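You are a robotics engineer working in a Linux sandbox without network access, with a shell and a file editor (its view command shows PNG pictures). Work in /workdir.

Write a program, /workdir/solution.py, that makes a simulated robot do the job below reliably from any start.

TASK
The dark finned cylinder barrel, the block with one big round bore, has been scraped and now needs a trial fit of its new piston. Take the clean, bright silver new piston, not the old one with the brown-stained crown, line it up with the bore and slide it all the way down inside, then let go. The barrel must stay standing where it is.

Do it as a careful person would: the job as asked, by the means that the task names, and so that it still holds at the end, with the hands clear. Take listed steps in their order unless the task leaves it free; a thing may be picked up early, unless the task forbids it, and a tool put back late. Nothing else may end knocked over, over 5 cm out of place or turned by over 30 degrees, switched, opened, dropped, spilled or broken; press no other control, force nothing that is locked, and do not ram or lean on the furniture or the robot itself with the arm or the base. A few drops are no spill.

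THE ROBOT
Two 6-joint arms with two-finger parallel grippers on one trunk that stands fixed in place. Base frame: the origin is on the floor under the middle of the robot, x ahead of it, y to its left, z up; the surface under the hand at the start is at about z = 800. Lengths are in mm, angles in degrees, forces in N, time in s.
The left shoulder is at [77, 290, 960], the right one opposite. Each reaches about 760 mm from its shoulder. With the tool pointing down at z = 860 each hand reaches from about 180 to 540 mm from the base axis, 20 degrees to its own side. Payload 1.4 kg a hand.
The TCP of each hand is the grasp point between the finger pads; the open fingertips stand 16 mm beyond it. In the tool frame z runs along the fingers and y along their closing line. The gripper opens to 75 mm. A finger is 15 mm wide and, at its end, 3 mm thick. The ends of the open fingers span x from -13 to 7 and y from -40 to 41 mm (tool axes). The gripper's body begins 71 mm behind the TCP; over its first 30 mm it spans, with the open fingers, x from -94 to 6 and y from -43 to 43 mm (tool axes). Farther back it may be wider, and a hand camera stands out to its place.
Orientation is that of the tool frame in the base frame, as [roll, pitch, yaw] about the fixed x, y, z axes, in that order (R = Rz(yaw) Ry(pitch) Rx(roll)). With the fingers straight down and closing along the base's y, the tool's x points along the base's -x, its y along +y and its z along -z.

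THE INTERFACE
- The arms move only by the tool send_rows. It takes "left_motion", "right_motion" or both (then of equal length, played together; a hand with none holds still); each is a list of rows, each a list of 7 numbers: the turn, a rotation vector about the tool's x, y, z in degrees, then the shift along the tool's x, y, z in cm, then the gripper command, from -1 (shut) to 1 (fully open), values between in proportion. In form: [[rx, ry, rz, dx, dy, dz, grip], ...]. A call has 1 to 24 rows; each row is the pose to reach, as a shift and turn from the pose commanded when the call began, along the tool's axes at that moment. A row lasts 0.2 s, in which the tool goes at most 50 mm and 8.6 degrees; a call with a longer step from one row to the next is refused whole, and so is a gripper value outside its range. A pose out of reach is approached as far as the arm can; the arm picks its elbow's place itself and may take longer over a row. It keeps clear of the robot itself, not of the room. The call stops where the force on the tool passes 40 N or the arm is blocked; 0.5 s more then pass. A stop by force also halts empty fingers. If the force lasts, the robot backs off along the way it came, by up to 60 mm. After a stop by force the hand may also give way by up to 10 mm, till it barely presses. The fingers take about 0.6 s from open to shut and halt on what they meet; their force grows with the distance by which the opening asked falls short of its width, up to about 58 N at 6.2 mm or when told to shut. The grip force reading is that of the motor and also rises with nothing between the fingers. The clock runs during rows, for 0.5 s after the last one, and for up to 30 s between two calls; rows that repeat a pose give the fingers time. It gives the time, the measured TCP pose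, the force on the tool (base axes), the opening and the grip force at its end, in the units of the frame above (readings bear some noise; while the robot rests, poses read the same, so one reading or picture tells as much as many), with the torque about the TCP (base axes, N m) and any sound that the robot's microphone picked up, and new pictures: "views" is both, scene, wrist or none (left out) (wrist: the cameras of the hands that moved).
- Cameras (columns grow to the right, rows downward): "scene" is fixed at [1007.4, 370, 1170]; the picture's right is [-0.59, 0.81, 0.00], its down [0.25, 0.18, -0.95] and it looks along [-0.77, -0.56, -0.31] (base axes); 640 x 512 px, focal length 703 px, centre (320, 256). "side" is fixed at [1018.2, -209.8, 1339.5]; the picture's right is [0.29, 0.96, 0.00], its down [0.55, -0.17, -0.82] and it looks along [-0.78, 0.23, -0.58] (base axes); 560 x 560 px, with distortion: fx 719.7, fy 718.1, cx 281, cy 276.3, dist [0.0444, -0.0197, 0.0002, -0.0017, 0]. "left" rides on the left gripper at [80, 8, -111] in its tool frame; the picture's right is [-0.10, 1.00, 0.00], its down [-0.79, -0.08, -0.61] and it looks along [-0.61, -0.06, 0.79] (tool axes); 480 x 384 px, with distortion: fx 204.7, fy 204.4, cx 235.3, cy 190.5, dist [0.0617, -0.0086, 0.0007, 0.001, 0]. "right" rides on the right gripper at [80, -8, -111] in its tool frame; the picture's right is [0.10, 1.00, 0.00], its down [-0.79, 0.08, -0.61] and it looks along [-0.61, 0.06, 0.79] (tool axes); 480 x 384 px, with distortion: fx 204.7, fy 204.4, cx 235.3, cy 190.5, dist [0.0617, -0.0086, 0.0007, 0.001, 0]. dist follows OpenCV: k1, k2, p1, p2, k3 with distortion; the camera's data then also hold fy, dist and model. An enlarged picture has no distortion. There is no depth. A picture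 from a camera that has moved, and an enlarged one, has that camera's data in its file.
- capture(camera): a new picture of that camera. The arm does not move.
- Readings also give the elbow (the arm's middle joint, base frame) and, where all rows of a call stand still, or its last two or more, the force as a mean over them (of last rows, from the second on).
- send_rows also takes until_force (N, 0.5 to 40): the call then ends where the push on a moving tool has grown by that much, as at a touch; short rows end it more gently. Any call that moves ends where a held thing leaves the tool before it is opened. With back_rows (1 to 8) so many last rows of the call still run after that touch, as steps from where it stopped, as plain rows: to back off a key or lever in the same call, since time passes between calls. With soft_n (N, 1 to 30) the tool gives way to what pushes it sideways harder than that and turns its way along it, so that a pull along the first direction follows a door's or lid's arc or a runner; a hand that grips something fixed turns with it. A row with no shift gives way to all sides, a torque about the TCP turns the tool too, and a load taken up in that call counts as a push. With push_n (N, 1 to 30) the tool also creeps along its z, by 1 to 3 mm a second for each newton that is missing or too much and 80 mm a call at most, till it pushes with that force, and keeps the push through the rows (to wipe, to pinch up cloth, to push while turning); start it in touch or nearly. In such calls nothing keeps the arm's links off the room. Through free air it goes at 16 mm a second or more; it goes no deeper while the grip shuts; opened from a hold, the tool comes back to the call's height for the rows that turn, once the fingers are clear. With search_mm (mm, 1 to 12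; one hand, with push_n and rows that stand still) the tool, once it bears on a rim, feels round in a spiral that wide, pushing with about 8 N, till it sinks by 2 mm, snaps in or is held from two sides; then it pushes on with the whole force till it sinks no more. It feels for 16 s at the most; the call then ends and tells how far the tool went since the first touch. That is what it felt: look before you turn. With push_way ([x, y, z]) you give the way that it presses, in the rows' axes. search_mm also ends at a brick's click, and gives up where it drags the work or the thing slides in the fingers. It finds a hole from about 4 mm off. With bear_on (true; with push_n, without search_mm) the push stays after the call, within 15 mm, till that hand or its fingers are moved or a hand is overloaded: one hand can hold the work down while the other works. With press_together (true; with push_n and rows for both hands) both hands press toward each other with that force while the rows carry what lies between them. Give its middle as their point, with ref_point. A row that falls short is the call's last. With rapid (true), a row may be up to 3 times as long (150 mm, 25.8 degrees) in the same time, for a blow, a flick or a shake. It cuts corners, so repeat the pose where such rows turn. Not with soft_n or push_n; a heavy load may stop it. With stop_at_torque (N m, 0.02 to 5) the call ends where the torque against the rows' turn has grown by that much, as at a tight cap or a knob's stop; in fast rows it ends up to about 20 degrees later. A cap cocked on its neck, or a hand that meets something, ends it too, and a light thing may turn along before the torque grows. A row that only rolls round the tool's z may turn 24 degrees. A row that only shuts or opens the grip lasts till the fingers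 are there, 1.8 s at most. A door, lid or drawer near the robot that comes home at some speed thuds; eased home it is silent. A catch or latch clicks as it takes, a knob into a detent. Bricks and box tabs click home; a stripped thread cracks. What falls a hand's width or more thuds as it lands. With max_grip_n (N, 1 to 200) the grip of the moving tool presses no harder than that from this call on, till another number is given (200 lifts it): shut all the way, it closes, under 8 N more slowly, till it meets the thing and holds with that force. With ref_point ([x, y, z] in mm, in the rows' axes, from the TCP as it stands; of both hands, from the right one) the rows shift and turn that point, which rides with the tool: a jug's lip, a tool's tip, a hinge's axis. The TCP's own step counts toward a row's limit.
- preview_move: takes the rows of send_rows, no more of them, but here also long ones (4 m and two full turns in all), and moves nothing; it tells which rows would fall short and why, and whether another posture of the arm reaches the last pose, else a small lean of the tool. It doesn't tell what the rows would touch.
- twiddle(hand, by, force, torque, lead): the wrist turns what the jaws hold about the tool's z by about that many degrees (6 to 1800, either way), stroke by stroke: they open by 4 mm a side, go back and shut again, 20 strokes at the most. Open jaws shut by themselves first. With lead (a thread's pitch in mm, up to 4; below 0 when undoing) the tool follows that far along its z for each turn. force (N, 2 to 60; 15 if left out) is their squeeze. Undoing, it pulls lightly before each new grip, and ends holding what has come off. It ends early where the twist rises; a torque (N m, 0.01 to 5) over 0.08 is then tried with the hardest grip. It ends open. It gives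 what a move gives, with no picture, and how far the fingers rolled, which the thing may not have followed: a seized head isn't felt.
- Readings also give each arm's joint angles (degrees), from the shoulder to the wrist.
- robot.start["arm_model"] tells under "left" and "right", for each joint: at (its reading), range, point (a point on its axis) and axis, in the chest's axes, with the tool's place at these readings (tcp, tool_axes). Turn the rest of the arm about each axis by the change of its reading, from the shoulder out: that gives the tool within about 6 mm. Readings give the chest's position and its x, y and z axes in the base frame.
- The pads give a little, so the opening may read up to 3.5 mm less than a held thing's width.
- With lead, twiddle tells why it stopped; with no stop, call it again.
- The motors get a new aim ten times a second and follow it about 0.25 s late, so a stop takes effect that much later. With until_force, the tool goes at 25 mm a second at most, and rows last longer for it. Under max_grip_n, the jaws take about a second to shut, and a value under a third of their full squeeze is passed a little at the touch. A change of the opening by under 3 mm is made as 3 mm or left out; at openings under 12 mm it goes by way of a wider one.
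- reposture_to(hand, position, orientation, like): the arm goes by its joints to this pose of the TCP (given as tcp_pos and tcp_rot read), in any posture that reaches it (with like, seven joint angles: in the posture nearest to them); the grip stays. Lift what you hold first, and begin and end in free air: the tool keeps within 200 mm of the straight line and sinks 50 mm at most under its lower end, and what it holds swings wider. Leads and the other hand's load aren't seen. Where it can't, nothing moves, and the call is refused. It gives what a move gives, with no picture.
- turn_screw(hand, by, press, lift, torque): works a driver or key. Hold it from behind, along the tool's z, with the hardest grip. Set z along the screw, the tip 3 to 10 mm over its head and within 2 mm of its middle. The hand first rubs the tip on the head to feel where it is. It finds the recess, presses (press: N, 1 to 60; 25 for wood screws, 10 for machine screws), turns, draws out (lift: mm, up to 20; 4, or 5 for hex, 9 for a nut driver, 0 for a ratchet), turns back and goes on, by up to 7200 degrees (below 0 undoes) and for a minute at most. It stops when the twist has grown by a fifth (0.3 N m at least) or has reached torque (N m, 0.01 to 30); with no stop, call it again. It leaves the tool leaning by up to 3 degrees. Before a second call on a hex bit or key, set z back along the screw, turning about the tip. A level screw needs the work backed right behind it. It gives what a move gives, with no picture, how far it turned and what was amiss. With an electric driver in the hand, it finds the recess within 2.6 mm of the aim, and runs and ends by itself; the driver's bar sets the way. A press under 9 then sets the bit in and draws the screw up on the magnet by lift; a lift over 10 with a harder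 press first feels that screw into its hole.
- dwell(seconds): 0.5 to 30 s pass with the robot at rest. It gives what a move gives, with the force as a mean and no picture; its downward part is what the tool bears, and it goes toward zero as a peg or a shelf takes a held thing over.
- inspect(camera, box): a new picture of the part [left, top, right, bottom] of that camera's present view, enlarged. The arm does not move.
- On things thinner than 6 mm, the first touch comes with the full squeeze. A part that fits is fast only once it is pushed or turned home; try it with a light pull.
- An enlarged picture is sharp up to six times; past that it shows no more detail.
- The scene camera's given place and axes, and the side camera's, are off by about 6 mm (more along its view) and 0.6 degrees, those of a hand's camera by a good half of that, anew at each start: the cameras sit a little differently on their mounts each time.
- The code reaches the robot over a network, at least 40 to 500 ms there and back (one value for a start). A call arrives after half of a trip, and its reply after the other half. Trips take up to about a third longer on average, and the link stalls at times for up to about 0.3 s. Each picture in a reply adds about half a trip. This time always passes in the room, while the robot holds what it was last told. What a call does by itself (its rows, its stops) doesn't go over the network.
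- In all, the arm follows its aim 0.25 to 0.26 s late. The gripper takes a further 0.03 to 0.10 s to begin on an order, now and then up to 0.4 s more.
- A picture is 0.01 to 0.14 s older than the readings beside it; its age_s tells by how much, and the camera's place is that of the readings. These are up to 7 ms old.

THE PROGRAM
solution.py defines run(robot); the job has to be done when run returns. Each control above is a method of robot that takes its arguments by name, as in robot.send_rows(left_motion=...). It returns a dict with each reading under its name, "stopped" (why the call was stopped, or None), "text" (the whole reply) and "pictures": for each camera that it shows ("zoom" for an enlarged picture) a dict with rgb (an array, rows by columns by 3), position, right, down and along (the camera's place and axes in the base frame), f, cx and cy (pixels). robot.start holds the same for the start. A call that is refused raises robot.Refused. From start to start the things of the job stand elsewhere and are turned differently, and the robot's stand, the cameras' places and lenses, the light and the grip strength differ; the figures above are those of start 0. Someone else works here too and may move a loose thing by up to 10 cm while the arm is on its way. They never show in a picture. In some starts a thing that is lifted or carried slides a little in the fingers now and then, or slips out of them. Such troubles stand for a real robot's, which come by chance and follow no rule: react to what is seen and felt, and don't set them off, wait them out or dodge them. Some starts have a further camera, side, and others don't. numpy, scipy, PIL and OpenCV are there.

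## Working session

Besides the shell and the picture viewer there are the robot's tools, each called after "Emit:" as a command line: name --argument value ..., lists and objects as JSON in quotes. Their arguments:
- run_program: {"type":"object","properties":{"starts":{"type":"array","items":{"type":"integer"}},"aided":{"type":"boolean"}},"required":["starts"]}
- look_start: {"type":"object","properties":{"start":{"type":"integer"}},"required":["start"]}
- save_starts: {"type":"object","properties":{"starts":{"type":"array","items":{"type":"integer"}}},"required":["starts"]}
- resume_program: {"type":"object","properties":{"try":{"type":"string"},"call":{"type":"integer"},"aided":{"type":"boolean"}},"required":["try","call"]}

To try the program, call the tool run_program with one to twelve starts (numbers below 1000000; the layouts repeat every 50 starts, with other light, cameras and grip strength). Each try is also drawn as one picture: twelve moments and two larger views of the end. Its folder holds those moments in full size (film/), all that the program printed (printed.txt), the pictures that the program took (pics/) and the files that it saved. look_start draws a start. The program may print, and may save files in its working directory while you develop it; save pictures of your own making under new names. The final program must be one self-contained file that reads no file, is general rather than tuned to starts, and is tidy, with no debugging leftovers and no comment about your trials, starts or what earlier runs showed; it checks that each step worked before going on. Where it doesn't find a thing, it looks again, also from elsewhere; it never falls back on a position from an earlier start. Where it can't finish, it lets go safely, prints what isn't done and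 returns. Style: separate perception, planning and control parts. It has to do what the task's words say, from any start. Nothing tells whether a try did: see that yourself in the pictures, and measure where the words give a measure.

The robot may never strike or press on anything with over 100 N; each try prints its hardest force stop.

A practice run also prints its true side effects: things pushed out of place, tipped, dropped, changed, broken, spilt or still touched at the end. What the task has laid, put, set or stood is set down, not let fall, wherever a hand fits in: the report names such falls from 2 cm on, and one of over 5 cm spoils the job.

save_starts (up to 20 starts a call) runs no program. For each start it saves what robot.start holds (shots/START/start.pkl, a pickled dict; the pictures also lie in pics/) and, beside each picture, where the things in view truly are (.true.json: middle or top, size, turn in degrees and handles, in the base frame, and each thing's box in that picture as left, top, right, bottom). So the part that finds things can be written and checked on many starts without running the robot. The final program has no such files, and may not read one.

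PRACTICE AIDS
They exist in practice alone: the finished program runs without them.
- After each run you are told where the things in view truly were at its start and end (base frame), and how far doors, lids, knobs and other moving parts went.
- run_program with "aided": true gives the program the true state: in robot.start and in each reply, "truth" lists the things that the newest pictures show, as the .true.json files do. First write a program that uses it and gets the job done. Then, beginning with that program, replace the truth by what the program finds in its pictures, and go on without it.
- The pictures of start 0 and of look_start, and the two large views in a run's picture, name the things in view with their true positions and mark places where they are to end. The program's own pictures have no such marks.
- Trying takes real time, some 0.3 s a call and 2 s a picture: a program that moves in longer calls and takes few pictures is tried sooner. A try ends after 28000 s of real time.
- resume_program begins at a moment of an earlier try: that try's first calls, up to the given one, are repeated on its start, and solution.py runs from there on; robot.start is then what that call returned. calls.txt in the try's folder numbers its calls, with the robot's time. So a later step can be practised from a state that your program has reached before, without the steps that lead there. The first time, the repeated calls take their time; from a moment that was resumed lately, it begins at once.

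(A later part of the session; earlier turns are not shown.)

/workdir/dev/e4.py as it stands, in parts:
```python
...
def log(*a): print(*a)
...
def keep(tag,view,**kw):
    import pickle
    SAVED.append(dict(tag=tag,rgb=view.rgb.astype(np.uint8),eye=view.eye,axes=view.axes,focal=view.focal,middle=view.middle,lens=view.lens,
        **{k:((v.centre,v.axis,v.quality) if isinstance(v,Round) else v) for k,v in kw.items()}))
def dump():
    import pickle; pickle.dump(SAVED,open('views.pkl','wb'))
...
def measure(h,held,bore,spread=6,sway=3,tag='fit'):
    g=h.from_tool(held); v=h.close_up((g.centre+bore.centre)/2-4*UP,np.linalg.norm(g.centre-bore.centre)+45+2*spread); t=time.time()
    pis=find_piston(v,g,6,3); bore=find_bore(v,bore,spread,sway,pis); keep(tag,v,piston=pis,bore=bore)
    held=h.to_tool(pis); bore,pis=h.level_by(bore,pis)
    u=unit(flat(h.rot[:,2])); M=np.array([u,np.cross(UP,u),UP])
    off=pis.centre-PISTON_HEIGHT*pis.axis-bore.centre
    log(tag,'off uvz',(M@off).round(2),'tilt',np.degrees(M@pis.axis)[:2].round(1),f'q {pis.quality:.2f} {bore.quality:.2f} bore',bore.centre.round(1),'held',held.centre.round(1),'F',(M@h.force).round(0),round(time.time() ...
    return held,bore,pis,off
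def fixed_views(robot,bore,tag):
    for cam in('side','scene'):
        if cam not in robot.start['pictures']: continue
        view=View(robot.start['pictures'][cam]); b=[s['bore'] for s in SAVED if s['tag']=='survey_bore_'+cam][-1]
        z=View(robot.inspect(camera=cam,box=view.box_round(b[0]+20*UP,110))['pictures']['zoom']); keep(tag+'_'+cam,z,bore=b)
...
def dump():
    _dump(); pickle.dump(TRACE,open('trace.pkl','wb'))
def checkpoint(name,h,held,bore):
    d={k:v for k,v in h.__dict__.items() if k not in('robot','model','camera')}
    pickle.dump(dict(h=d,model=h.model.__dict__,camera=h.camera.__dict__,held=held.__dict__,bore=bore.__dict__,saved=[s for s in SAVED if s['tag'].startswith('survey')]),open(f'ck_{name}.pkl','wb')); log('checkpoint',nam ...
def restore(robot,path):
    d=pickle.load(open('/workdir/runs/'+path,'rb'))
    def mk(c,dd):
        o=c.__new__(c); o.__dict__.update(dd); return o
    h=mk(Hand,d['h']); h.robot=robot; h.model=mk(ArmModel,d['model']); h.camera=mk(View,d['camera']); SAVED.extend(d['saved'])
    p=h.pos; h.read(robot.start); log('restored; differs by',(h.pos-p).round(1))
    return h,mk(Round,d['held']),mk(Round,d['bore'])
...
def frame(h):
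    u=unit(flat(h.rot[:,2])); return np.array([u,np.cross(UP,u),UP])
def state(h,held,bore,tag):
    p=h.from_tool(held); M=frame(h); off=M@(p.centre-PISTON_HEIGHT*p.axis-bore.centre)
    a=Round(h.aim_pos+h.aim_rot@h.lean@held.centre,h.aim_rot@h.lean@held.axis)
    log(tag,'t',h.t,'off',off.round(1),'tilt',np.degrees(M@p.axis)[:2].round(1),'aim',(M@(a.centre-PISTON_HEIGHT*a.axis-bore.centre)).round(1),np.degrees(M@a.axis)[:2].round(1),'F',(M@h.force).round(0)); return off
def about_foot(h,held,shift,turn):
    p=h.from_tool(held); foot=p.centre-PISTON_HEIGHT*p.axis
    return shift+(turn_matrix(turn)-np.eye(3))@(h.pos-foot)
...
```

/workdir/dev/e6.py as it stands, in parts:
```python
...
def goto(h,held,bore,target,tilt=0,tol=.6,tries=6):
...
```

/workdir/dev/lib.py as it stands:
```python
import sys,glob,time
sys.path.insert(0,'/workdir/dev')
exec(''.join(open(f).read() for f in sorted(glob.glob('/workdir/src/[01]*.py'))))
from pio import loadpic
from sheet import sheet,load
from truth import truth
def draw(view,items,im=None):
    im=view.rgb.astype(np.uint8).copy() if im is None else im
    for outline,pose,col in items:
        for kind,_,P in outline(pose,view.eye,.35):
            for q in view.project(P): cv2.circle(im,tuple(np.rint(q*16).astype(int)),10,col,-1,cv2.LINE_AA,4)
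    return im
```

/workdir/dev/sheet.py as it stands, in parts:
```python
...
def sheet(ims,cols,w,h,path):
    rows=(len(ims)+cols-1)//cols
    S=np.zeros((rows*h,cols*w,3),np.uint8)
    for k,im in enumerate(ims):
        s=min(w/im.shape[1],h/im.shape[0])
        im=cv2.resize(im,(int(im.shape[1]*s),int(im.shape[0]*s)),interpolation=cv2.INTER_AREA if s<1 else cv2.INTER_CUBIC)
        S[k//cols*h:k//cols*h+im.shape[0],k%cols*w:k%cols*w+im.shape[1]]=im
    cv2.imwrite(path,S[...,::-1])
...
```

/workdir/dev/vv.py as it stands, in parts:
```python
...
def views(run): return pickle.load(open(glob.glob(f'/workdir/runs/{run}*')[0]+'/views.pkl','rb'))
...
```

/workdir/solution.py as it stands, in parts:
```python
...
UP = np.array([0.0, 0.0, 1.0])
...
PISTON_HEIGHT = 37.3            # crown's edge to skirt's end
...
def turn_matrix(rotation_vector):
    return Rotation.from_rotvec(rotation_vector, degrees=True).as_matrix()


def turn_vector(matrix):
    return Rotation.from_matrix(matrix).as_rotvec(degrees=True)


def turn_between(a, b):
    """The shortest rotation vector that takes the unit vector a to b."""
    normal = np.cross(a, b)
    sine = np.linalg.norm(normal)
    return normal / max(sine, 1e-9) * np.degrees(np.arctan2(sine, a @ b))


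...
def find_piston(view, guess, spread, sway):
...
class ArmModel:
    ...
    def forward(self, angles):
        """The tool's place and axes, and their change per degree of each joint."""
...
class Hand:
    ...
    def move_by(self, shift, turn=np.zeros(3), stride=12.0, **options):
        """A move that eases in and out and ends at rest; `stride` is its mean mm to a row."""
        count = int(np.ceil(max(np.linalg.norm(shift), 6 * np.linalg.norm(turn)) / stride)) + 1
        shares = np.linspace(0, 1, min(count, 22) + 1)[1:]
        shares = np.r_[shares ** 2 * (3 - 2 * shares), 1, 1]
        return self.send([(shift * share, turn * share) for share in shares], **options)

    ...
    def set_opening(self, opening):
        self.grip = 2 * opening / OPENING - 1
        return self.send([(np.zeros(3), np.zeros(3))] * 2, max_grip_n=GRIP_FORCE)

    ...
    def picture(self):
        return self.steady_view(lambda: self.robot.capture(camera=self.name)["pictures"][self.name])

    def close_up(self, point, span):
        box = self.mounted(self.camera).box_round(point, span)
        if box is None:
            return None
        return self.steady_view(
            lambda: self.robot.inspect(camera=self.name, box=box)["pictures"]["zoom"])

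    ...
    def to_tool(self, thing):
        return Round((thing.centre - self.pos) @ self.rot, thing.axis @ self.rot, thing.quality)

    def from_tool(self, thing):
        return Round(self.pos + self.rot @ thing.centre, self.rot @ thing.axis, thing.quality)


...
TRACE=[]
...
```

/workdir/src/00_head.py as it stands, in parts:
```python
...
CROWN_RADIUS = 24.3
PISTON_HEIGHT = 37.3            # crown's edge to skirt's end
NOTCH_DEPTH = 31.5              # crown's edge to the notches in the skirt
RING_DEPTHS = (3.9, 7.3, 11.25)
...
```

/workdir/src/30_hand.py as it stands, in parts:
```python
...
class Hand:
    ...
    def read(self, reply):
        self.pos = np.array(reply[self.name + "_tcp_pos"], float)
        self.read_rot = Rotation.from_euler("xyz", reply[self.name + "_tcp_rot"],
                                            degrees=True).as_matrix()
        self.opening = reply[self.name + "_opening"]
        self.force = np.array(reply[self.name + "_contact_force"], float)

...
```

View /workdir/dev/s.png

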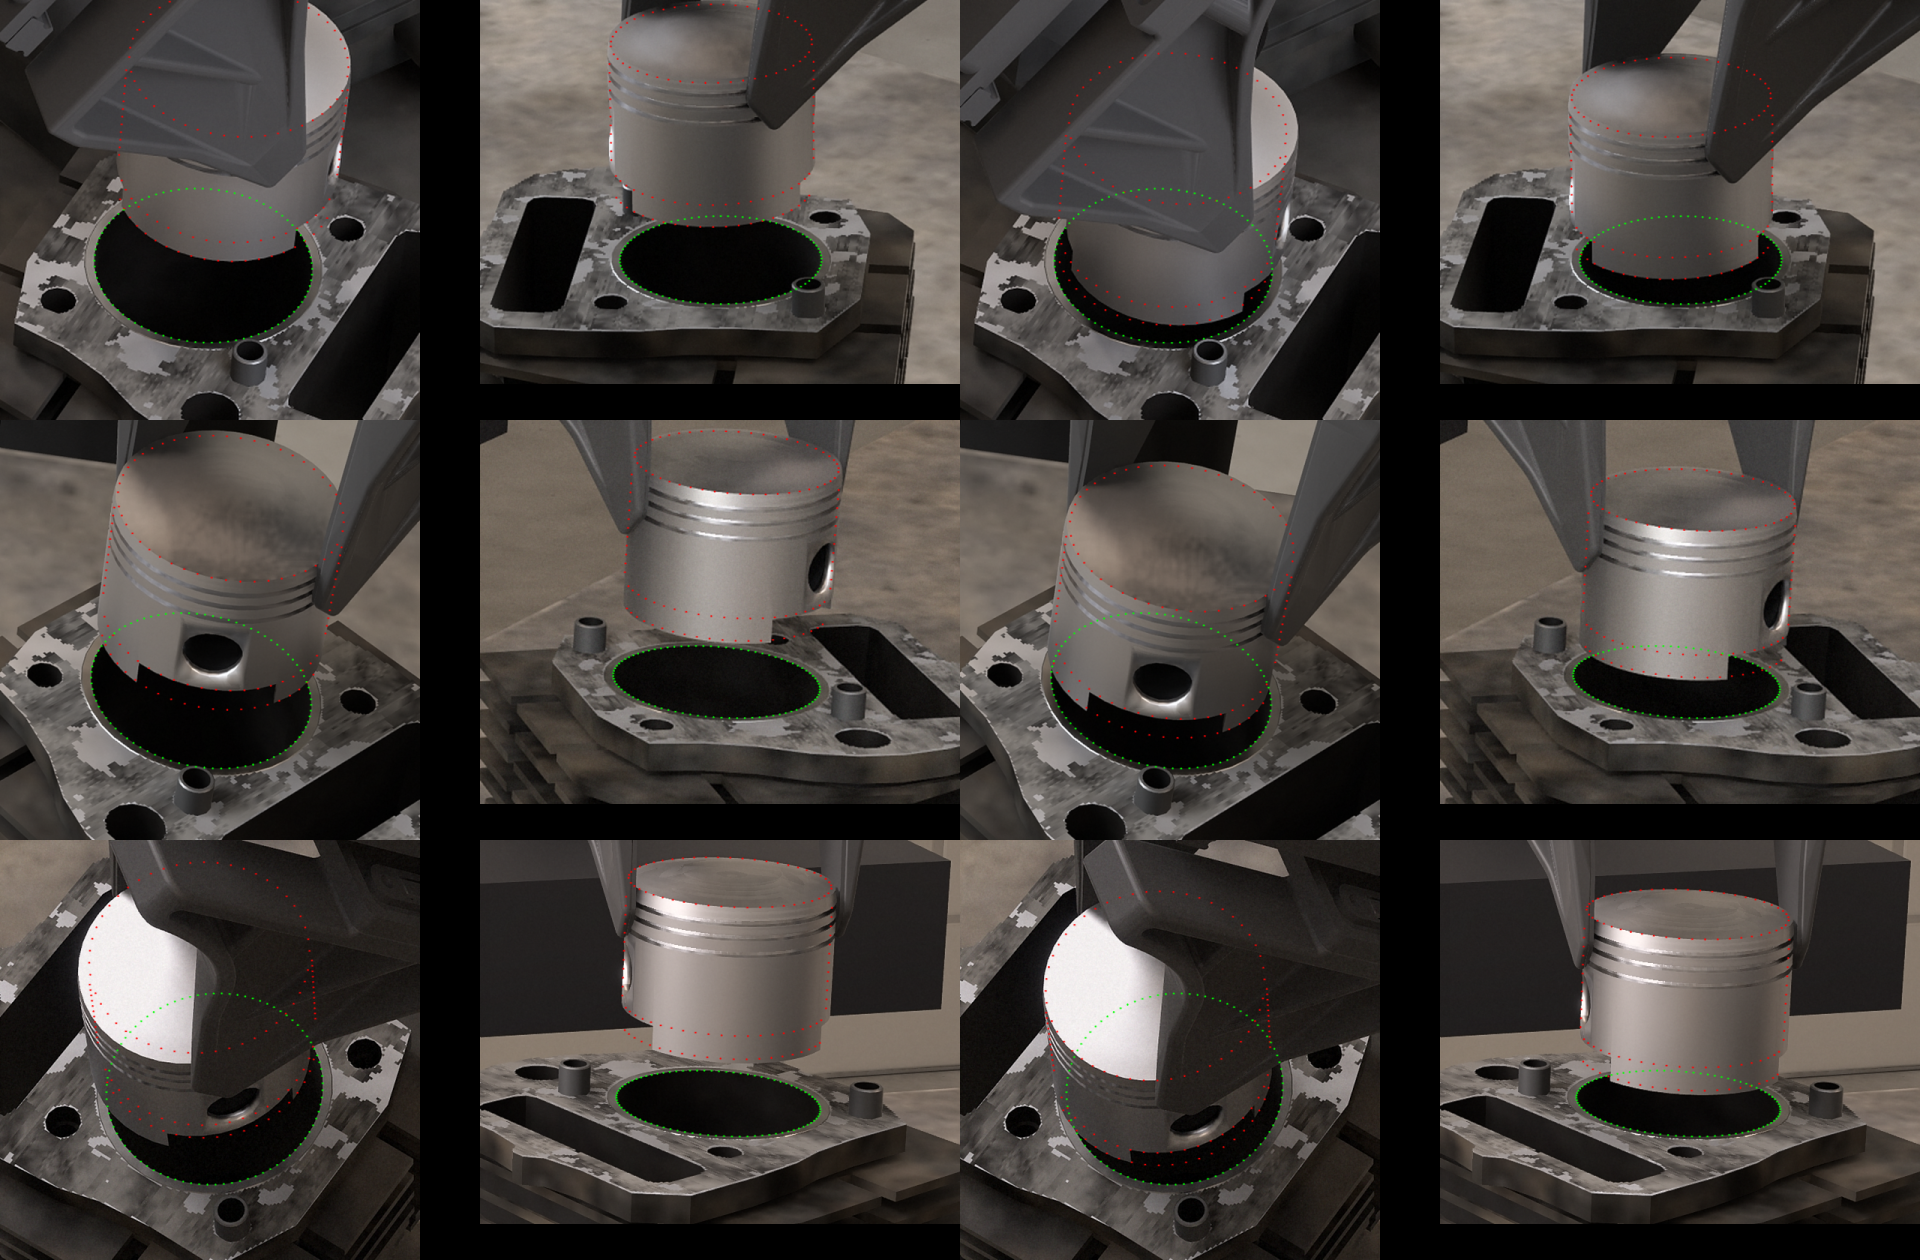

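```bash
cd /workdir && sed -i 's/^PISTON_RADIUS = .*/PISTON_RADIUS = 25.15/; s/^CROWN_RADIUS = .*/CROWN_RADIUS = 24.75/; s/^PISTON_HEIGHT = 37.3 /PISTON_HEIGHT = 38.0 /; s/^NOTCH_DEPTH = 31.5 /NOTCH_DEPTH = 32.05/; s/^RING_DEPTHS = .*/RING_DEPTHS = (4.0, 7.45, 11.45)/' src/00_head.py && sed -i 's/^NOTCH_DEPTH = 32.05 */NOTCH_DEPTH = 32.05             /' src/00_head.py && grep -n "PISTON_\|NOTCH\|RING_" src/00_head.py; cat dev/jt.py; grep -n "def ik" -A22 dev/m6.py
```

```text
16:PISTON_RADIUS = 25.15
18:PISTON_HEIGHT = 38.0            # crown's edge to skirt's end
19:NOTCH_DEPTH = 32.05             # crown's edge to the notches in the skirt
20:RING_DEPTHS = (4.0, 7.45, 11.45)
23:CROWN_Z = BENCH_Z + PISTON_HEIGHT
import sys,pickle,glob
sys.path.insert(0,'/workdir/dev')
exec(''.join(open(f).read() for f in sorted(glob.glob('/workdir/src/[012]*.py'))))
np.set_printoptions(linewidth=200,suppress=True,precision=2)
def ik(m,pos,rot,q):
    for _ in range(30):
        p,r,J=m.forward(q); e=np.r_[pos-p,turn_vector(rot@r.T)]; q=q+np.linalg.solve(J,e)
        if abs(e).max()<1e-4: break
    return q
if __name__=='__main__':
  run=sys.argv[1]; n=int(run.split('start')[1])
  st=pickle.load(open(f'/workdir/shots/{n%60}/start.pkl','rb'))
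  T=pickle.load(open(f'/workdir/runs/{run}/trace.pkl','rb')); name=T[-1]['name']; T=[t for t in T if t['name']==name]
  m=ArmModel(st,name); print(st['arm_model'][name]); pq=None
  for a,b in zip(T,T[1:]):
    qr=np.delete(np.array(a['q']),2); q=ik(m,a['pos'],a['rot'],qr); qc=ik(m,*b['prev_aim'],qr)
    J=m.forward(q)[2]; tau=np.degrees(J[:3].T@a['F'])/1000+J[3:].T@np.array(a['T'])
    print(a['t'],'dq',(q-pq) if pq is not None else '',' e',qc-q,' tau',tau,'q-qr',(q-qr).round(1)); pq=q
2:def ik(m,pos,rot,q):
3-    for _ in range(30):
4-        p,r,J=m.forward(q); e=np.r_[pos-p,turn_vector(rot@r.T)]; q=q+np.linalg.solve(J,e)
5-        if abs(e).max()<1e-4: break
6-    return q
7-def jsend(h,qs,**o):
8-    steps=[]
9-    for q in qs:
10-        p,r,_=h.model.forward(q); steps.append((p-h.aim_pos,turn_vector(r@h.aim_rot.T)))
11-    return h.send(steps,**o)
12-def run(robot):
13-  try:
14-    h,held,bore=restore(robot,'011_start1/ck_a.pkl')
15-    r=h.move_by(45*UP); q=np.delete(np.array(r[h.name+'_joint angles']),2)
16-    qc=ik(h.model,h.aim_pos,h.aim_rot,q); q0=ik(h.model,h.pos,h.read_rot,q); qc0=qc.copy()
17-    for j,s in((1,.3),(2,.3),(3,.3),(0,.08),(4,.15)):
18-        log('joint',j)
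19-        for d in [1]*7+[-1]*12+[1]*5:
20-            qc[j]+=d*s; r=jsend(h,[qc]); q=ik(h.model,h.pos,h.read_rot,q)
21-            log(round(qc[j]-qc0[j],2),'q',q-q0,'e',qc-q,'F',h.force)
22-  except SystemExit: log('gave up')
23-  finally: dump()
```

```bash
cd /workdir && python dev/jt.py 017_start6 | cut -c1-220; python dev/jt.py 017_start1 | tail -22 | cut -c1-200
```

```text
{'at': [31.15, 16.01, 0.0, 82.46, 81.21, 89.54, 31.12], 'range': [[-148.0, 173.0], [-88.0, 118.0], [0.0, 0.0], [2.0, 175.0], [-88.0, 88.0], [2.0, 178.0], [-118.0, 118.0]], 'point': [[60.0, 300.0, -40.9], [77.1, 289.6, 0.
15.2 dq   e [ 0.09  0.51  0.4  -0.41 -0.47 -0.25]  tau [-0.23 -0.92 -0.84 -0.29  0.1   0.02] q-qr [ 0.1  0.  -0.1  0.   0.1  0.1]
17.4 dq [ 0.01 17.24 -6.37 -9.96 -0.17 -0.06]  e [ 0.08  0.56 -0.17 -0.79 -0.3  -0.19]  tau [-0.12  0.33  1.29  0.89  0.05  0.04] q-qr [-0. -0.  0. -0.  0. -0.]
20.7 dq [ 1.86  8.02 -4.9  -6.72  1.73 -0.43]  e [ 0.35  0.73 -0.44 -0.6   0.41 -0.01]  tau [-0.01  0.26  1.41  0.94 -0.02  0.04] q-qr [ 0.  -0.  -0.1  0.1  0.  -0. ]
26.2 dq [ 0.55  4.97 -3.75 -1.41  1.16  0.23]  e [ 0.14  0.86 -1.    0.02  0.16 -0.08]  tau [-0.88 -0.55  0.76  0.69  0.25 -0.08] q-qr [ 0.1 -0.  -0.  -0.   0.1  0.1]
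28.4 dq [ 0.07  0.15 -0.33 -0.03  0.2  -0.08]  e [ 0.06  0.71 -0.67  0.05 -0.05  0.  ]  tau [ 0.28  0.06  0.54  0.39 -0.12  0.02] q-qr [ 0.1  0.   0.1 -0.1 -0.   0. ]
31.2 dq [  0.1  -13.24  -2.49  18.04   0.03   0.2 ]  e [-0.05 -1.1  -0.95 -0.34 -0.32  0.14]  tau [ 0.08  1.65  1.16  0.38 -0.07 -0.  ] q-qr [ 0.1 -0.  -0.  -0.   0.   0. ]
34.8 dq [-20.18 -14.64  15.05   5.25  -1.46  -0.95]  e [-0.27 -0.71 -0.19 -0.21 -0.26  0.01]  tau [ 0.1  -0.3  -1.55 -1.15 -0.06  0.03] q-qr [-0.  -0.1  0.  -0.1 -0.   0.1]
37.3 dq [ 0.23  1.34 -3.78  2.64  0.26 -0.06]  e [ 0.03  0.58 -0.89 -0.01  0.19  0.05]  tau [-0.33  0.82  1.81  1.14  0.08 -0.02] q-qr [ 0.   0.1 -0.2  0.1  0.   0. ]
39.5 dq [ 0.26  0.55  1.41 -2.06  0.24  0.04]  e [ 0.2   0.84 -0.35 -0.7   0.24  0.33]  tau [-0.21 -0.29 -0.33 -0.14  0.04 -0.03] q-qr [ 0.1 -0.1  0.1 -0.1  0.1  0.1]
41.6 dq [ 0.27  0.59  1.82 -2.41  0.15  0.06]  e [ 0.24  0.81 -0.24 -0.77  0.29  0.51]  tau [-0.78 -0.71 -0.46 -0.07  0.26 -0.07] q-qr [ 0.  0. -0. -0. -0.  0.]
44.1 dq [ 0.13  0.82  1.28 -2.    0.09  0.1 ]  e [ 0.11  0.55  0.1  -0.95  0.21  0.41]  tau [-0.19 -0.91 -0.69 -0.16  0.08 -0.09] q-qr [-0.   0.  -0.1  0.1 -0.   0. ]
45.7 dq [ 0.02  0.26  0.39 -0.85  0.11  0.01]  e [ 0.09  0.46  0.18 -0.75  0.1   0.4 ]  tau [-0.21 -0.83 -0.52 -0.1   0.09 -0.04] q-qr [ 0.1  0.   0.   0.  -0.   0. ]
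47.3 dq [ 0.02 -0.02  0.22 -0.3   0.11  0.02]  e [ 0.07  0.67  0.41 -1.08 -0.02  0.38]  tau [-0.05 -1.49 -1.58 -0.62  0.03 -0.07] q-qr [ 0.  -0.   0.1 -0.1  0.   0. ]
49.1 dq [-0.    0.04  0.08 -0.12  0.07  0.07]  e [ 0.07  0.82  0.78 -1.6  -0.08  0.31]  tau [-0.16 -2.39 -2.29 -0.75  0.05 -0.04] q-qr [-0.   0.  -0.1  0.   0.1  0.1]
50.6 dq [-0.   -0.11  0.3  -0.39 -0.    0.  ]  e [ 0.07  1.13  0.92 -1.85 -0.08  0.3 ]  tau [ 0.02 -2.53 -2.35 -0.75 -0.08 -0.  ] q-qr [-0.   0.   0.  -0.1  0.1  0.1]
53.0 dq [-0.02 -1.03  2.25 -2.82 -0.1  -0.07]  e [ 0.11  1.3   0.81 -1.64  0.07  0.36]  tau [-0.19 -2.27 -2.15 -0.68  0.03 -0.02] q-qr [-0.  -0.  -0.   0.1 -0.  -0.1]
55.0 dq [-0.   -0.72  1.65 -2.14  0.09  0.01]  e [ 0.13  1.19  1.27 -2.11  0.03  0.33]  tau [-0.04 -2.38 -1.88 -0.42 -0.01 -0.02] q-qr [-0. -0.  0. -0. -0. -0.]
57.0 dq [ 0.03 -1.    2.38 -3.18  0.1   0.04]  e [ 0.13  1.42  0.96 -1.56 -0.02  0.27]  tau [ 0.3  -3.54 -2.8  -0.79 -0.13  0.04] q-qr [ 0.   0.1 -0.1  0.1  0.1 -0. ]
59.0 dq [-0.05 -0.71  1.72 -2.31 -0.08  0.05]  e [ 0.2   1.42  1.28 -1.9   0.1   0.21]  tau [-0.06 -3.07 -2.26 -0.54  0.06 -0.02] q-qr [ 0.1 -0.  -0.1  0.1 -0.   0. ]
62.2 dq [ 0.02 -0.01  0.39 -0.98  0.09  0.09]  e [ 0.18  1.78  1.41 -1.79  0.02  0.12]  tau [-0.18 -3.33 -2.18 -0.48  0.08  0.01] q-qr [ 0.1  0.  -0.1  0.1  0.1  0. ]
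63.8 dq [ 0.05 -0.05  0.54 -1.19 -0.04 -0.03]  e [ 0.13  2.2   1.37 -1.48  0.06  0.15]  tau [ 0.24 -3.38 -2.05 -0.4  -0.06 -0.01] q-qr [ 0.  -0.  -0.   0.1  0.  -0. ]
65.3 dq [ 0.01 -0.02  0.58 -1.36 -0.    0.01]  e [ 0.12  2.6   1.29 -1.    0.06  0.14]  tau [ 0.1  -3.43 -1.86 -0.27 -0.01  0.02] q-qr [ 0.  -0.   0.  -0.1  0.   0. ]
66.9 dq [-0.01  0.16  0.42 -1.48 -0.02  0.  ]  e [ 0.14  2.83  1.35 -0.39  0.08  0.13]  tau [-0.24 -3.69 -1.74 -0.15  0.08 -0.02] q-qr [ 0.   0.  -0.   0.1 -0.1  0. ]
68.5 dq [ 0.1   0.18  0.4  -1.58  0.17  0.07]  e [ 0.03  3.05  1.42  0.32 -0.09  0.06]  tau [-0.16 -3.82 -1.92 -0.28  0.06 -0.01] q-qr [ 0.   0.  -0.   0.1  0.1  0.1]
48.5 dq [ 0.09  0.07  0.18 -0.36  0.06  0.06]  e [-0.02  0.34  0.46 -1.61 -0.05 -0.21]  tau [ 0.02 -0.5  -0.31 -0.06 -0.01  0.06] q-qr [ 0.   0.   0.1 -0.1 -0.   0.1]
52.3 dq [ 0.13  0.12  2.56 -2.78  0.12  0.02]  e [ 0.08  0.39  0.07 -1.18 -0.01 -0.07]  tau [-0.01 -0.44 -0.51 -0.27  0.01  0.  ] q-qr [ 0.   0.   0.1 -0.   0.1 -0. ]
55.6 dq [ 0.13 -0.01  0.26 -0.26  0.02  0.02]  e [ 0.18  0.21  0.12 -1.06  0.14  0.07]  tau [-0.59 -0.96 -0.59 -0.14  0.13 -0.05] q-qr [ 0.1 -0.1  0.2 -0.2  0.1  0. ]
58.6 dq [ 0.11  0.05  0.29 -0.04  0.01  0.  ]  e [ 0.25 -0.17  0.38 -1.25  0.25  0.19]  tau [-0.46 -0.33 -0.43 -0.24  0.06 -0.06] q-qr [-0.  -0.   0.1 -0.   0.   0. ]
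62.3 dq [ 0.04  0.07  1.13 -1.2   0.03  0.03]  e [ 0.21 -0.13  0.34 -1.24  0.23  0.16]  tau [-0.16 -0.5  -0.71 -0.45  0.02 -0.07] q-qr [ 0.   0.   0.1 -0.1  0.1  0. ]
64.1 dq [ 0.01  0.03  0.53 -0.86 -0.1   0.01]  e [ 0.2  -0.08  0.37 -1.01  0.32  0.15]  tau [-0.21 -0.62 -1.04 -0.7   0.04 -0.04] q-qr [0.  0.1 0.  0.  0.1 0.1]
65.9 dq [ 0.03  0.06  0.26 -0.72 -0.05 -0.04]  e [ 0.17 -0.06  0.65 -0.93  0.38  0.2 ]  tau [-0.52 -0.5  -0.78 -0.5   0.14 -0.12] q-qr [ 0.1  0.  -0.1  0.1  0.   0. ]
67.8 dq [ 0.01 -0.21  0.85 -0.94  0.    0.01]  e [ 0.16  0.24  0.34 -0.61  0.37  0.19]  tau [-0.2  -1.54 -1.83 -1.02  0.02 -0.05] q-qr [ 0.1  0.   0.1 -0.1  0.   0. ]
69.6 dq [-0.01  0.02  0.   -0.03 -0.01 -0.01]  e [ 0.17  0.31  0.86 -1.21  0.38  0.2 ]  tau [-0.27 -2.09 -2.58 -1.47  0.06 -0.05] q-qr [0.1 0.  0.1 0.  0.  0. ]
71.4 dq [ 0.03 -0.06  0.22 -0.26  0.02  0.02]  e [ 0.14  0.47  1.15 -1.56  0.36  0.17]  tau [-0.5  -2.96 -2.86 -1.37  0.11 -0.08] q-qr [-0.  -0.   0.2 -0.1  0.   0. ]
73.3 dq [ 0.08 -0.38  0.87 -0.89  0.26  0.06]  e [ 0.06  0.96  0.78 -1.27  0.1   0.11]  tau [ 0.03 -2.88 -2.61 -1.13 -0.04 -0.01] q-qr [ 0.1  0.   0.1 -0.1  0.1  0.1]
77.8 dq [-0.08 -1.23  2.73 -2.8  -0.15 -0.11]  e [ 0.15  1.03  1.   -1.56  0.27  0.22]  tau [-0.46 -2.35 -1.41 -0.24  0.1  -0.06] q-qr [-0.   0.1 -0.  -0.   0.  -0. ]
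80.1 dq [ 0.08 -0.87  2.32 -2.55  0.15  0.06]  e [ 0.08  0.84  1.48 -2.05  0.14  0.14]  tau [ 0.56 -2.83 -2.42 -1.09 -0.22  0.06] q-qr [ 0.1 -0.   0.1 -0.1  0.1  0.1]
82.3 dq [-0.06 -0.67  2.82 -3.66 -0.26 -0.02]  e [ 0.14  0.53  1.33 -1.39  0.41  0.16]  tau [-0.59 -2.25 -1.83 -0.78  0.14 -0.03] q-qr [ 0.  -0.1  0.2 -0.2  0.   0. ]
84.5 dq [ 0.06 -1.5   3.52 -3.52  0.25 -0.01]  e [ 0.09  1.14  0.38 -0.85  0.18  0.16]  tau [ 0.13 -3.31 -2.62 -1.02 -0.07  0.  ] q-qr [ 0.1  0.  -0.1  0.   0.1  0. ]
88.9 dq [-0.02 -0.01  0.13 -0.12 -0.02 -0.01]  e [ 0.11  1.4   0.77 -1.5   0.19  0.17]  tau [-0.28 -2.24 -1.13 -0.17  0.07 -0.04] q-qr [ 0.   0.  -0.  -0.1  0.1  0. ]
90.7 dq [ 0.05 -0.01  0.25 -0.44  0.14  0.03]  e [ 0.06  1.68  1.02 -1.84  0.06  0.14]  tau [-0.44 -3.77 -2.49 -0.69  0.18 -0.05] q-qr [-0.   0.   0.1 -0.1  0.1  0. ]
92.5 dq [-0.02 -0.11  0.51 -0.9  -0.1  -0.07]  e [ 0.09  2.07  1.   -1.7   0.16  0.21]  tau [-0.43 -3.88 -2.84 -0.97  0.16 -0.05] q-qr [ 0.1 -0.  -0.1 -0.  -0.  -0. ]
94.4 dq [ 0.   -0.05  0.56 -1.21  0.01 -0.05]  e [ 0.09  2.41  0.91 -1.25  0.15  0.25]  tau [ 0.07 -4.4  -2.86 -0.86  0.04 -0.05] q-qr [-0.   0.   0.1 -0.1  0.   0. ]
96.2 dq [-0.04  0.03  0.22 -0.65  0.06 -0.02]  e [ 0.12  2.68  1.14 -1.35  0.08  0.27]  tau [-0.59 -3.82 -2.06 -0.39  0.24 -0.09] q-qr [ 0.   0.1  0.  -0.1 -0.   0. ]
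98.1 dq [ 0.08  0.04  0.3  -0.84  0.08 -0.  ]  e [ 0.04  2.95  1.28 -1.26  0.    0.28]  tau [ 0.23 -4.34 -2.18 -0.35 -0.03 -0.03] q-qr [ 0.  0.  0. -0.  0.  0.]
104.1 dq [-0.11 -0.26 -0.19  0.55 -0.21 -0.01]  e [ 0.15  3.21  1.46 -1.8   0.21  0.28]  tau [ 0.74  0.41  0.32  0.14 -0.21  0.06] q-qr [ 0.   0.1 -0.1  0.   0.  -0. ]
```

```bash
cd /workdir && cat > dev/m12.py <<'E'
def which(robot):
    p=np.array(robot.start['left_tcp_pos'])
    return {626:'018_start1',454:'018_start6',509:'018_start2'}[min((626,454,509),key=lambda x:abs(x-p[0]))]
def tell(robot,cam='scene'):
    r=robot.capture(camera=cam); d={o['name']:o for o in r.get('truth',[])}
    if 'truth' in r: log('   TRUTH',*[(n[:3],d[n]['centre'],d[n]['tilt'],d[n]['yaw']) for n in('new piston','cylinder barrel') if n in d])
def look(h,held,bore,tag):
    g=h.from_tool(held); v=h.close_up(g.centre-20*UP,85); pis=find_piston(v,g,6,3); keep(tag,v,piston=pis,bore=bore)
    held=h.to_tool(pis); M=frame(h); off=M@(pis.centre-PISTON_HEIGHT*pis.axis-bore.centre)
    log(tag,'SEEN off',off.round(1),'tilt',np.degrees(M@pis.axis)[:2].round(1),f'q {pis.quality:.2f} held',held.centre.round(1),np.degrees(held.axis[:2]).round(1)); return held
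def run(robot):
  try:
    h,held,bore=restore(robot,which(robot)+'/ck_a.pkl'); M=frame(h)
    held,bore,pis,off=measure(h,held,bore)
    held,bore,pis,off=goto(h,held,bore,[-2,0,16],4,1.5,3)
    held,bore,pis,off=goto(h,held,bore,[-2,0,8],4,.8,4); checkpoint('c',h,held,bore)
    h.move_by((2-off[2])*UP,stride=3); off=state(h,held,bore,'low'); stalls=0
    for k in range(12):
        z=off[2]; h.move_by(-2.5*UP,stride=2.5); off=state(h,held,bore,'down')
        stalls=stalls+1 if off[2]<3 and z-off[2]<.8 else 0
        if stalls>=2 or off[2]<-3: break
    held=look(h,held,bore,'down'); tell(robot); checkpoint('d',h,held,bore)
    p=h.from_tool(held); turn=turn_between(p.axis,UP)/2
    for k in range(2):
        h.move_by(about_foot(h,held,0*UP,turn),turn,stride=3); off=state(h,held,bore,'turn')
    held=look(h,held,bore,'turned'); tell(robot)
    for k in range(7):
        if off[2]<-16: break
        turn=turn_between(h.from_tool(held).axis,UP)
        h.move_by(about_foot(h,held,-4*UP,turn),turn,stride=4); off=state(h,held,bore,'in')
    held=look(h,held,bore,'in'); tell(robot)
    if off[2]<-3:
        r=h.set_opening(57); log(r['text'][-300:]); tell(robot); robot.dwell(seconds=2); tell(robot)
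        h.move_by(70*UP); tell(robot); fixed_views(robot,bore,'end'); keep('end',h.picture())
  except SystemExit: log('gave up')
  finally: dump()
E
cat src/*.py dev/e4.py dev/e5.py dev/e6.py dev/m12.py > solution.py; grep -n " 50.6 s\| 51.3 s\| 58.0 s" runs/018_start{6,2,1}/calls.txt
```

```text
runs/018_start6/calls.txt:31:31 50.6 s send_rows
runs/018_start2/calls.txt:25:25 51.3 s send_rows
runs/018_start1/calls.txt:26:26 58.0 s send_rows
```

Emit:
resume_program --try "018_start6" --call 31 --aided true

```text
start 6: the program ran to its end; ended at 92 s after 32 calls; force stops 0; side effects: new piston is still touched; picture: runs/019_start6/film.png
truly, at the start (base frame, mm): new piston middle [414.0, -158.0, 820.0], turned 162.0 degrees; cylinder bore top [454.0, 41.0, 800.0], turned -12.0 degrees; dowel pin middle [418.0, 41.0, 888.0], turned -42.0 degrees; cylinder barrel middle [462.0, 47.0, 844.0], turned -42.0 degrees; dowel pin middle [490.0, 41.0, 888.0], turned -42.0 degrees; air filter box middle [684.0, 288.0, 843.0], turned -90.0 degrees
truly, at the end (base frame, mm): new piston middle [467.0, 34.0, 907.0], turned 179.0 degrees; cylinder bore top [455.0, 41.0, 803.0], turned -13.0 degrees; dowel pin middle [428.0, 36.0, 895.0], turned -43.0 degrees; dowel pin middle [499.0, 35.0, 887.0], turned -43.0 degrees; cylinder barrel middle [467.0, 44.0, 846.0], turned -43.0 degrees; air filter box middle [684.0, 288.0, 843.0], turned -90.0 degrees; petrol bottle middle [782.0, -121.0, 843.0], turned 149.0 degrees; pliers middle [870.0, 170.0, 808.0], turned 38.0 degrees
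ved [ 0.1 -0.3 -0.4] held [-10.1  -0.    5.1] [-40.5  -0. ]
hover SEEN off [-2.7 -0.3 18.2] tilt [ 3.7 -0.1] q 0.66 0.85 bore moved [ 0.  0. -0.] held [-10.2  -0.    5.2] [-40.5  -0. ]
hover SEEN off [-0.4 -0.4 12. ] tilt [ 3.9 -0.1] q 0.69 0.84 bore moved [-0.2  0.4  0.1] held [-10.2  -0.1   5.2] [-40.6  -0. ]
hover SEEN off [-1.4 -0.4  7.2] tilt [ 3.9 -0. ] q 0.66 0.75 bore moved [-0.1  0.6 -0.3] held [-10.1  -0.1   5.1] [-40.5   0. ]
checkpoint c t 60.6
low t 62.6 off [-2.2 -0.1  1.2] tilt [ 3.9 -0.2] aim [ 1.  -1.1  1.2] [3.3 0. ] F [-0.  0.  1.]
down t 64.0 off [-1.8 -0.4  0.1] tilt [ 3.8 -0.2] aim [ 1.  -1.1 -1.3] [3.3 0. ] F [-1. -1.  2.]
down t 65.4 off [-0.9 -0.4 -0.2] tilt [ 3.5 -0.2] aim [ 1.  -1.1 -3.8] [3.3 0. ] F [ 0. -0.  3.]
down t 66.8 off [-0.5 -0.9 -2. ] tilt [ 3.4 -0.2] aim [ 1.  -1.1 -6.3] [3.3 0. ] F [-1.  0.  2.]
down t 68.2 off [-0.  -0.7 -2.3] tilt [ 3.2 -0.2] aim [ 1.  -1.1 -8.8] [3.3 0. ] F [2. 0. 4.]
down t 69.6 off [ 0.8 -0.4 -2.8] tilt [ 3.  -0.2] aim [  1.   -1.1 -11.3] [3.3 0. ] F [ 0. -0.  5.]
down SEEN off [-0.2 -0.8 -2.5] tilt [ 4.9 -0.1] q 0.58 held [-10.3  -0.1   5.2] [-41.8  -0. ]
   TRUTH ('new', [455.0, 40.0, 906.0], 5, -180.0) ('cyl', [462.0, 47.0, 844.0], 0, -42.0)
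checkpoint d t 69.6
turn t 72.2 off [ 1.1 -0.5 -2.5] tilt [ 2.3 -0.2] aim [  0.   -1.1 -11.2] [2.6 0. ] F [1. 0. 5.]
turn t 74.4 off [ 2.1  0.  -2.2] tilt [-0.4 -0.1] aim [  0.   -1.1 -11.2] [0.2 0.1] F [ 1. -1.  6.]
turned SEEN off [ 0.2 -0.2 -0.4] tilt [ 2.6 -0.9] q 0.45 held [-11.   -0.4   4.4] [-43.7  -0.9]
   TRUTH ('new', [455.0, 40.0, 905.0], 6, -180.0) ('cyl', [462.0, 47.0, 844.0], 0, -42.0)
in t 79.8 off [ 2.6  1.  -0.8] tilt [-0.6 -0.7] aim [ -2.   -0.8 -14. ] [0.5 0.1] F [ 0. -0.  5.]
in t 81.4 off [ 3.7  0.9 -1.4] tilt [-1.1 -0.1] aim [ -2.   -0.9 -18. ] [1.1 0.8] F [-4. -0.  5.]
in t 83.0 off [ 4.   0.8 -1.9] tilt [-0.7  0.1] aim [ -2.   -0.9 -22. ] [2.2 0.9] F [-8. -1.  6.]
in t 84.6 off [ 5.2  0.3 -2. ] tilt [-0.6  0.1] aim [ -2.   -0.9 -26. ] [2.9 0.8] F [-7. -1.  7.]
in t 86.0 off [ 6.5  0.7 -1.9] tilt [-0.5  0.1] aim [ -2.   -0.9 -30. ] [3.5 0.8] F [-7. -0.  9.]
in t 87.3 off [11.2  0.4 -1.6] tilt [-1.3  0.1] aim [ -2.   -0.9 -33.9] [4.  0.7] F [-10.  -1.   8.]
in t 88.9 off [16.2  0.5 -1.2] tilt [-1.1  0.2] aim [ -2.1  -0.9 -37.9] [5.2 0.6] F [-7.  0.  8.]
in SEEN off [21.6  2.  -0.2] tilt [ 4.  -2.6] q 0.34 held [-17.   -0.4  10.7] [-46.7  -4. ]
   TRUTH ('new', [467.0, 34.0, 907.0], 15, 179.0) ('cyl', [467.0, 44.0, 846.0], 7, -43.0)
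```

```bash
cd /workdir && python - <<'E'
import sys; sys.argv=['x']
exec(open('/workdir/dev/vv.py').read().split("if __name__")[0])
ims=[]
V=views('019_start6'); V=[s for s in V if s['tag']=='hover'][-1:]+[s for s in V if s['tag'] in('down','turned')]+[s for s in views('017_start6') if s['tag']=='down']
for s in V:
    im=(255*(s['rgb']/255.)**.7).astype(np.uint8)[::-1,::-1]; ims.append(cv2.resize(im,(960,768),interpolation=cv2.INTER_CUBIC))
sheet(ims,2,960,768,'/workdir/dev/s.png')
E
grep -n " 69.6 s" runs/019_start6/calls.txt
```

```text
48:48 69.6 s send_rows
```

View /workdir/dev/s.png

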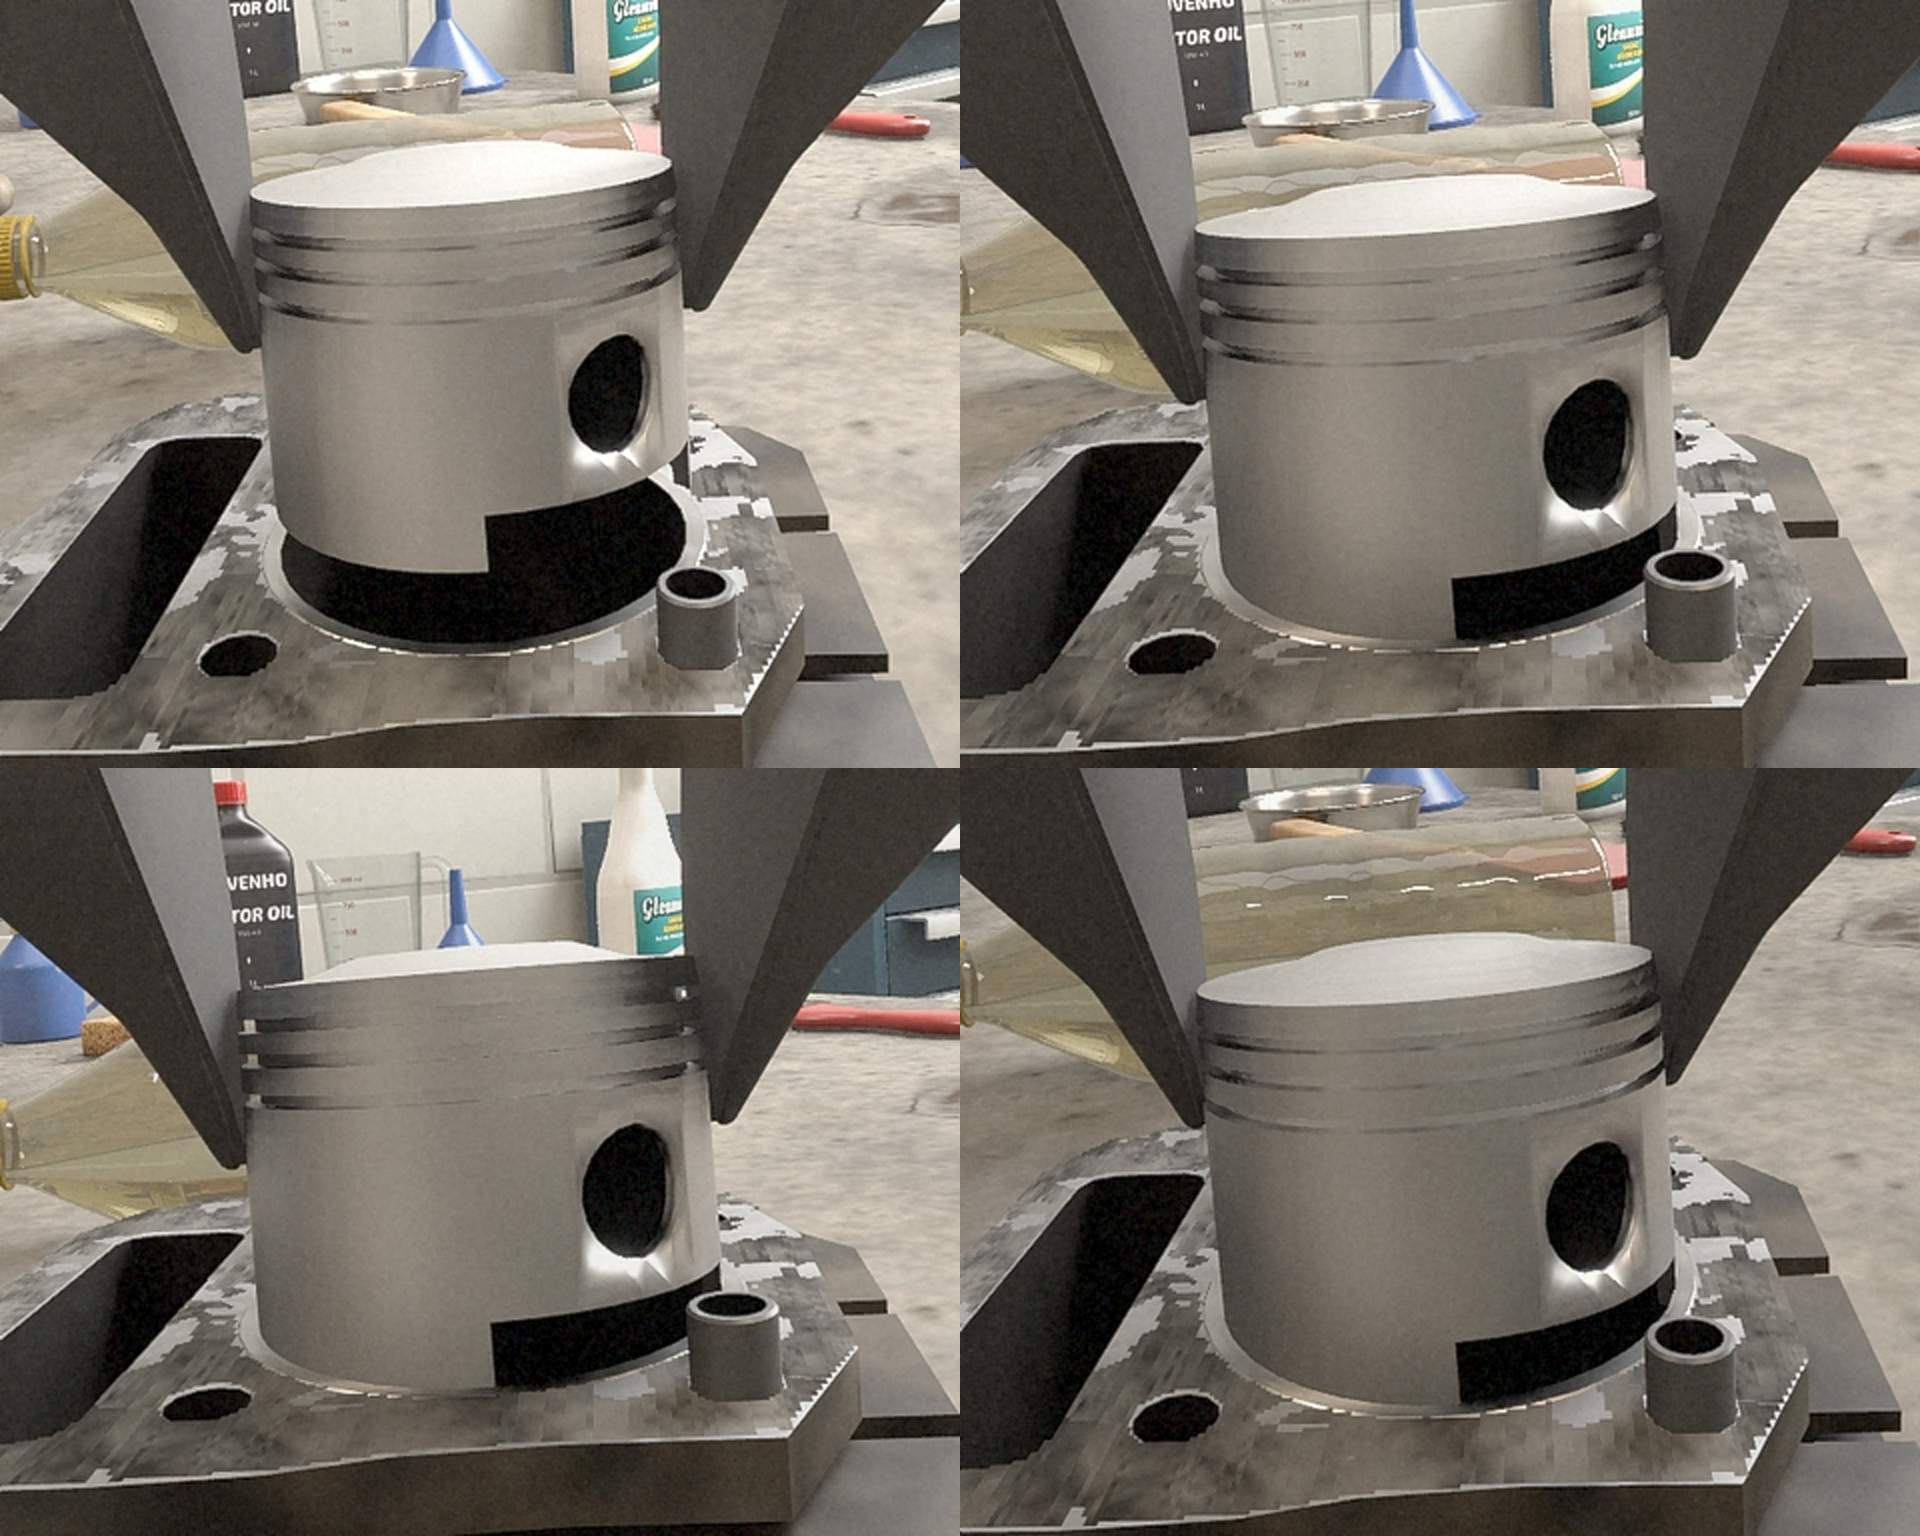

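```bash
cd /workdir && python - <<'E'
s=open('dev/m12.py').read()
open('dev/e7.py','w').write(s[:s.index('def run(robot)')]+'''
STIFF=np.array([80,80,80,10,10,10.])
def joints(h): return np.delete(np.array(TRACE[-1]['q']),2)
def press(h,F):
    J=h.model.forward(joints(h))[2]; tw=J@(np.degrees(np.degrees(J[:3].T@F)/1000/STIFF)); return tw
def lag_of(h): return np.r_[h.aim_pos-h.pos,turn_vector(h.aim_rot@h.read_rot.T)]
def aim_rel(h,tw,stride=4,**o):
    """aim = present measured pose + tw"""
    return h.move_by(h.pos+tw[:3]-h.aim_pos,turn_vector(turn_matrix(tw[3:])@h.read_rot@h.aim_rot.T),stride=stride,**o)
def finish(robot,h,bore):
    r=h.set_opening(57); log('opened',r['t'],[l for l in r['text'].split('\\n') if not l.startswith(('left','right','chest','t:'))]); tell(robot); robot.dwell(seconds=2); tell(robot)
    h.move_by(70*UP); tell(robot); fixed_views(robot,bore,'end'); keep('end',h.picture())
''')
E
cat > dev/m13.py <<'E'
def run(robot):
  try:
    h,held,bore=restore(robot,which(robot)+'/ck_a.pkl'); M=frame(h)
    held,bore,pis,off=measure(h,held,bore)
    held,bore,pis,off=goto(h,held,bore,[-1.5,0,16],2,1.5,3)
    held,bore,pis,off=goto(h,held,bore,[-1.5,0,8],2,.8,4); checkpoint('c',h,held,bore)
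    h.move_by((2.5-off[2])*UP,stride=3); off=state(h,held,bore,'low'); lag=lag_of(h); log('lag',M@lag[:3],M@lag[3:],'press',M@press(h,-UP)[:3],M@press(h,-UP)[3:])
    for k in range(7):
        z=off[2]; h.move_by(-2*UP,stride=2.5); off=state(h,held,bore,'down')
        if off[2]<-1.8: break
    held=look(h,held,bore,'down'); tell(robot); checkpoint('d',h,held,bore)
    for k in range(8):
        if off[2]<-16: break
        turn=turn_between(h.from_tool(held).axis,UP)
        aim_rel(h,lag+press(h,-UP*(1 if k<4 else 2))+np.r_[about_foot(h,held,0*UP,turn),turn]); off=state(h,held,bore,'in')
        if k%2: held=look(h,held,bore,'in')
    held=look(h,held,bore,'in'); tell(robot)
    if off[2]<-3: finish(robot,h,bore)
  except SystemExit: log('gave up')
  finally: dump()
E
cat src/*.py dev/e[4-7].py dev/m13.py > solution.py
```

```text
(no output)
```

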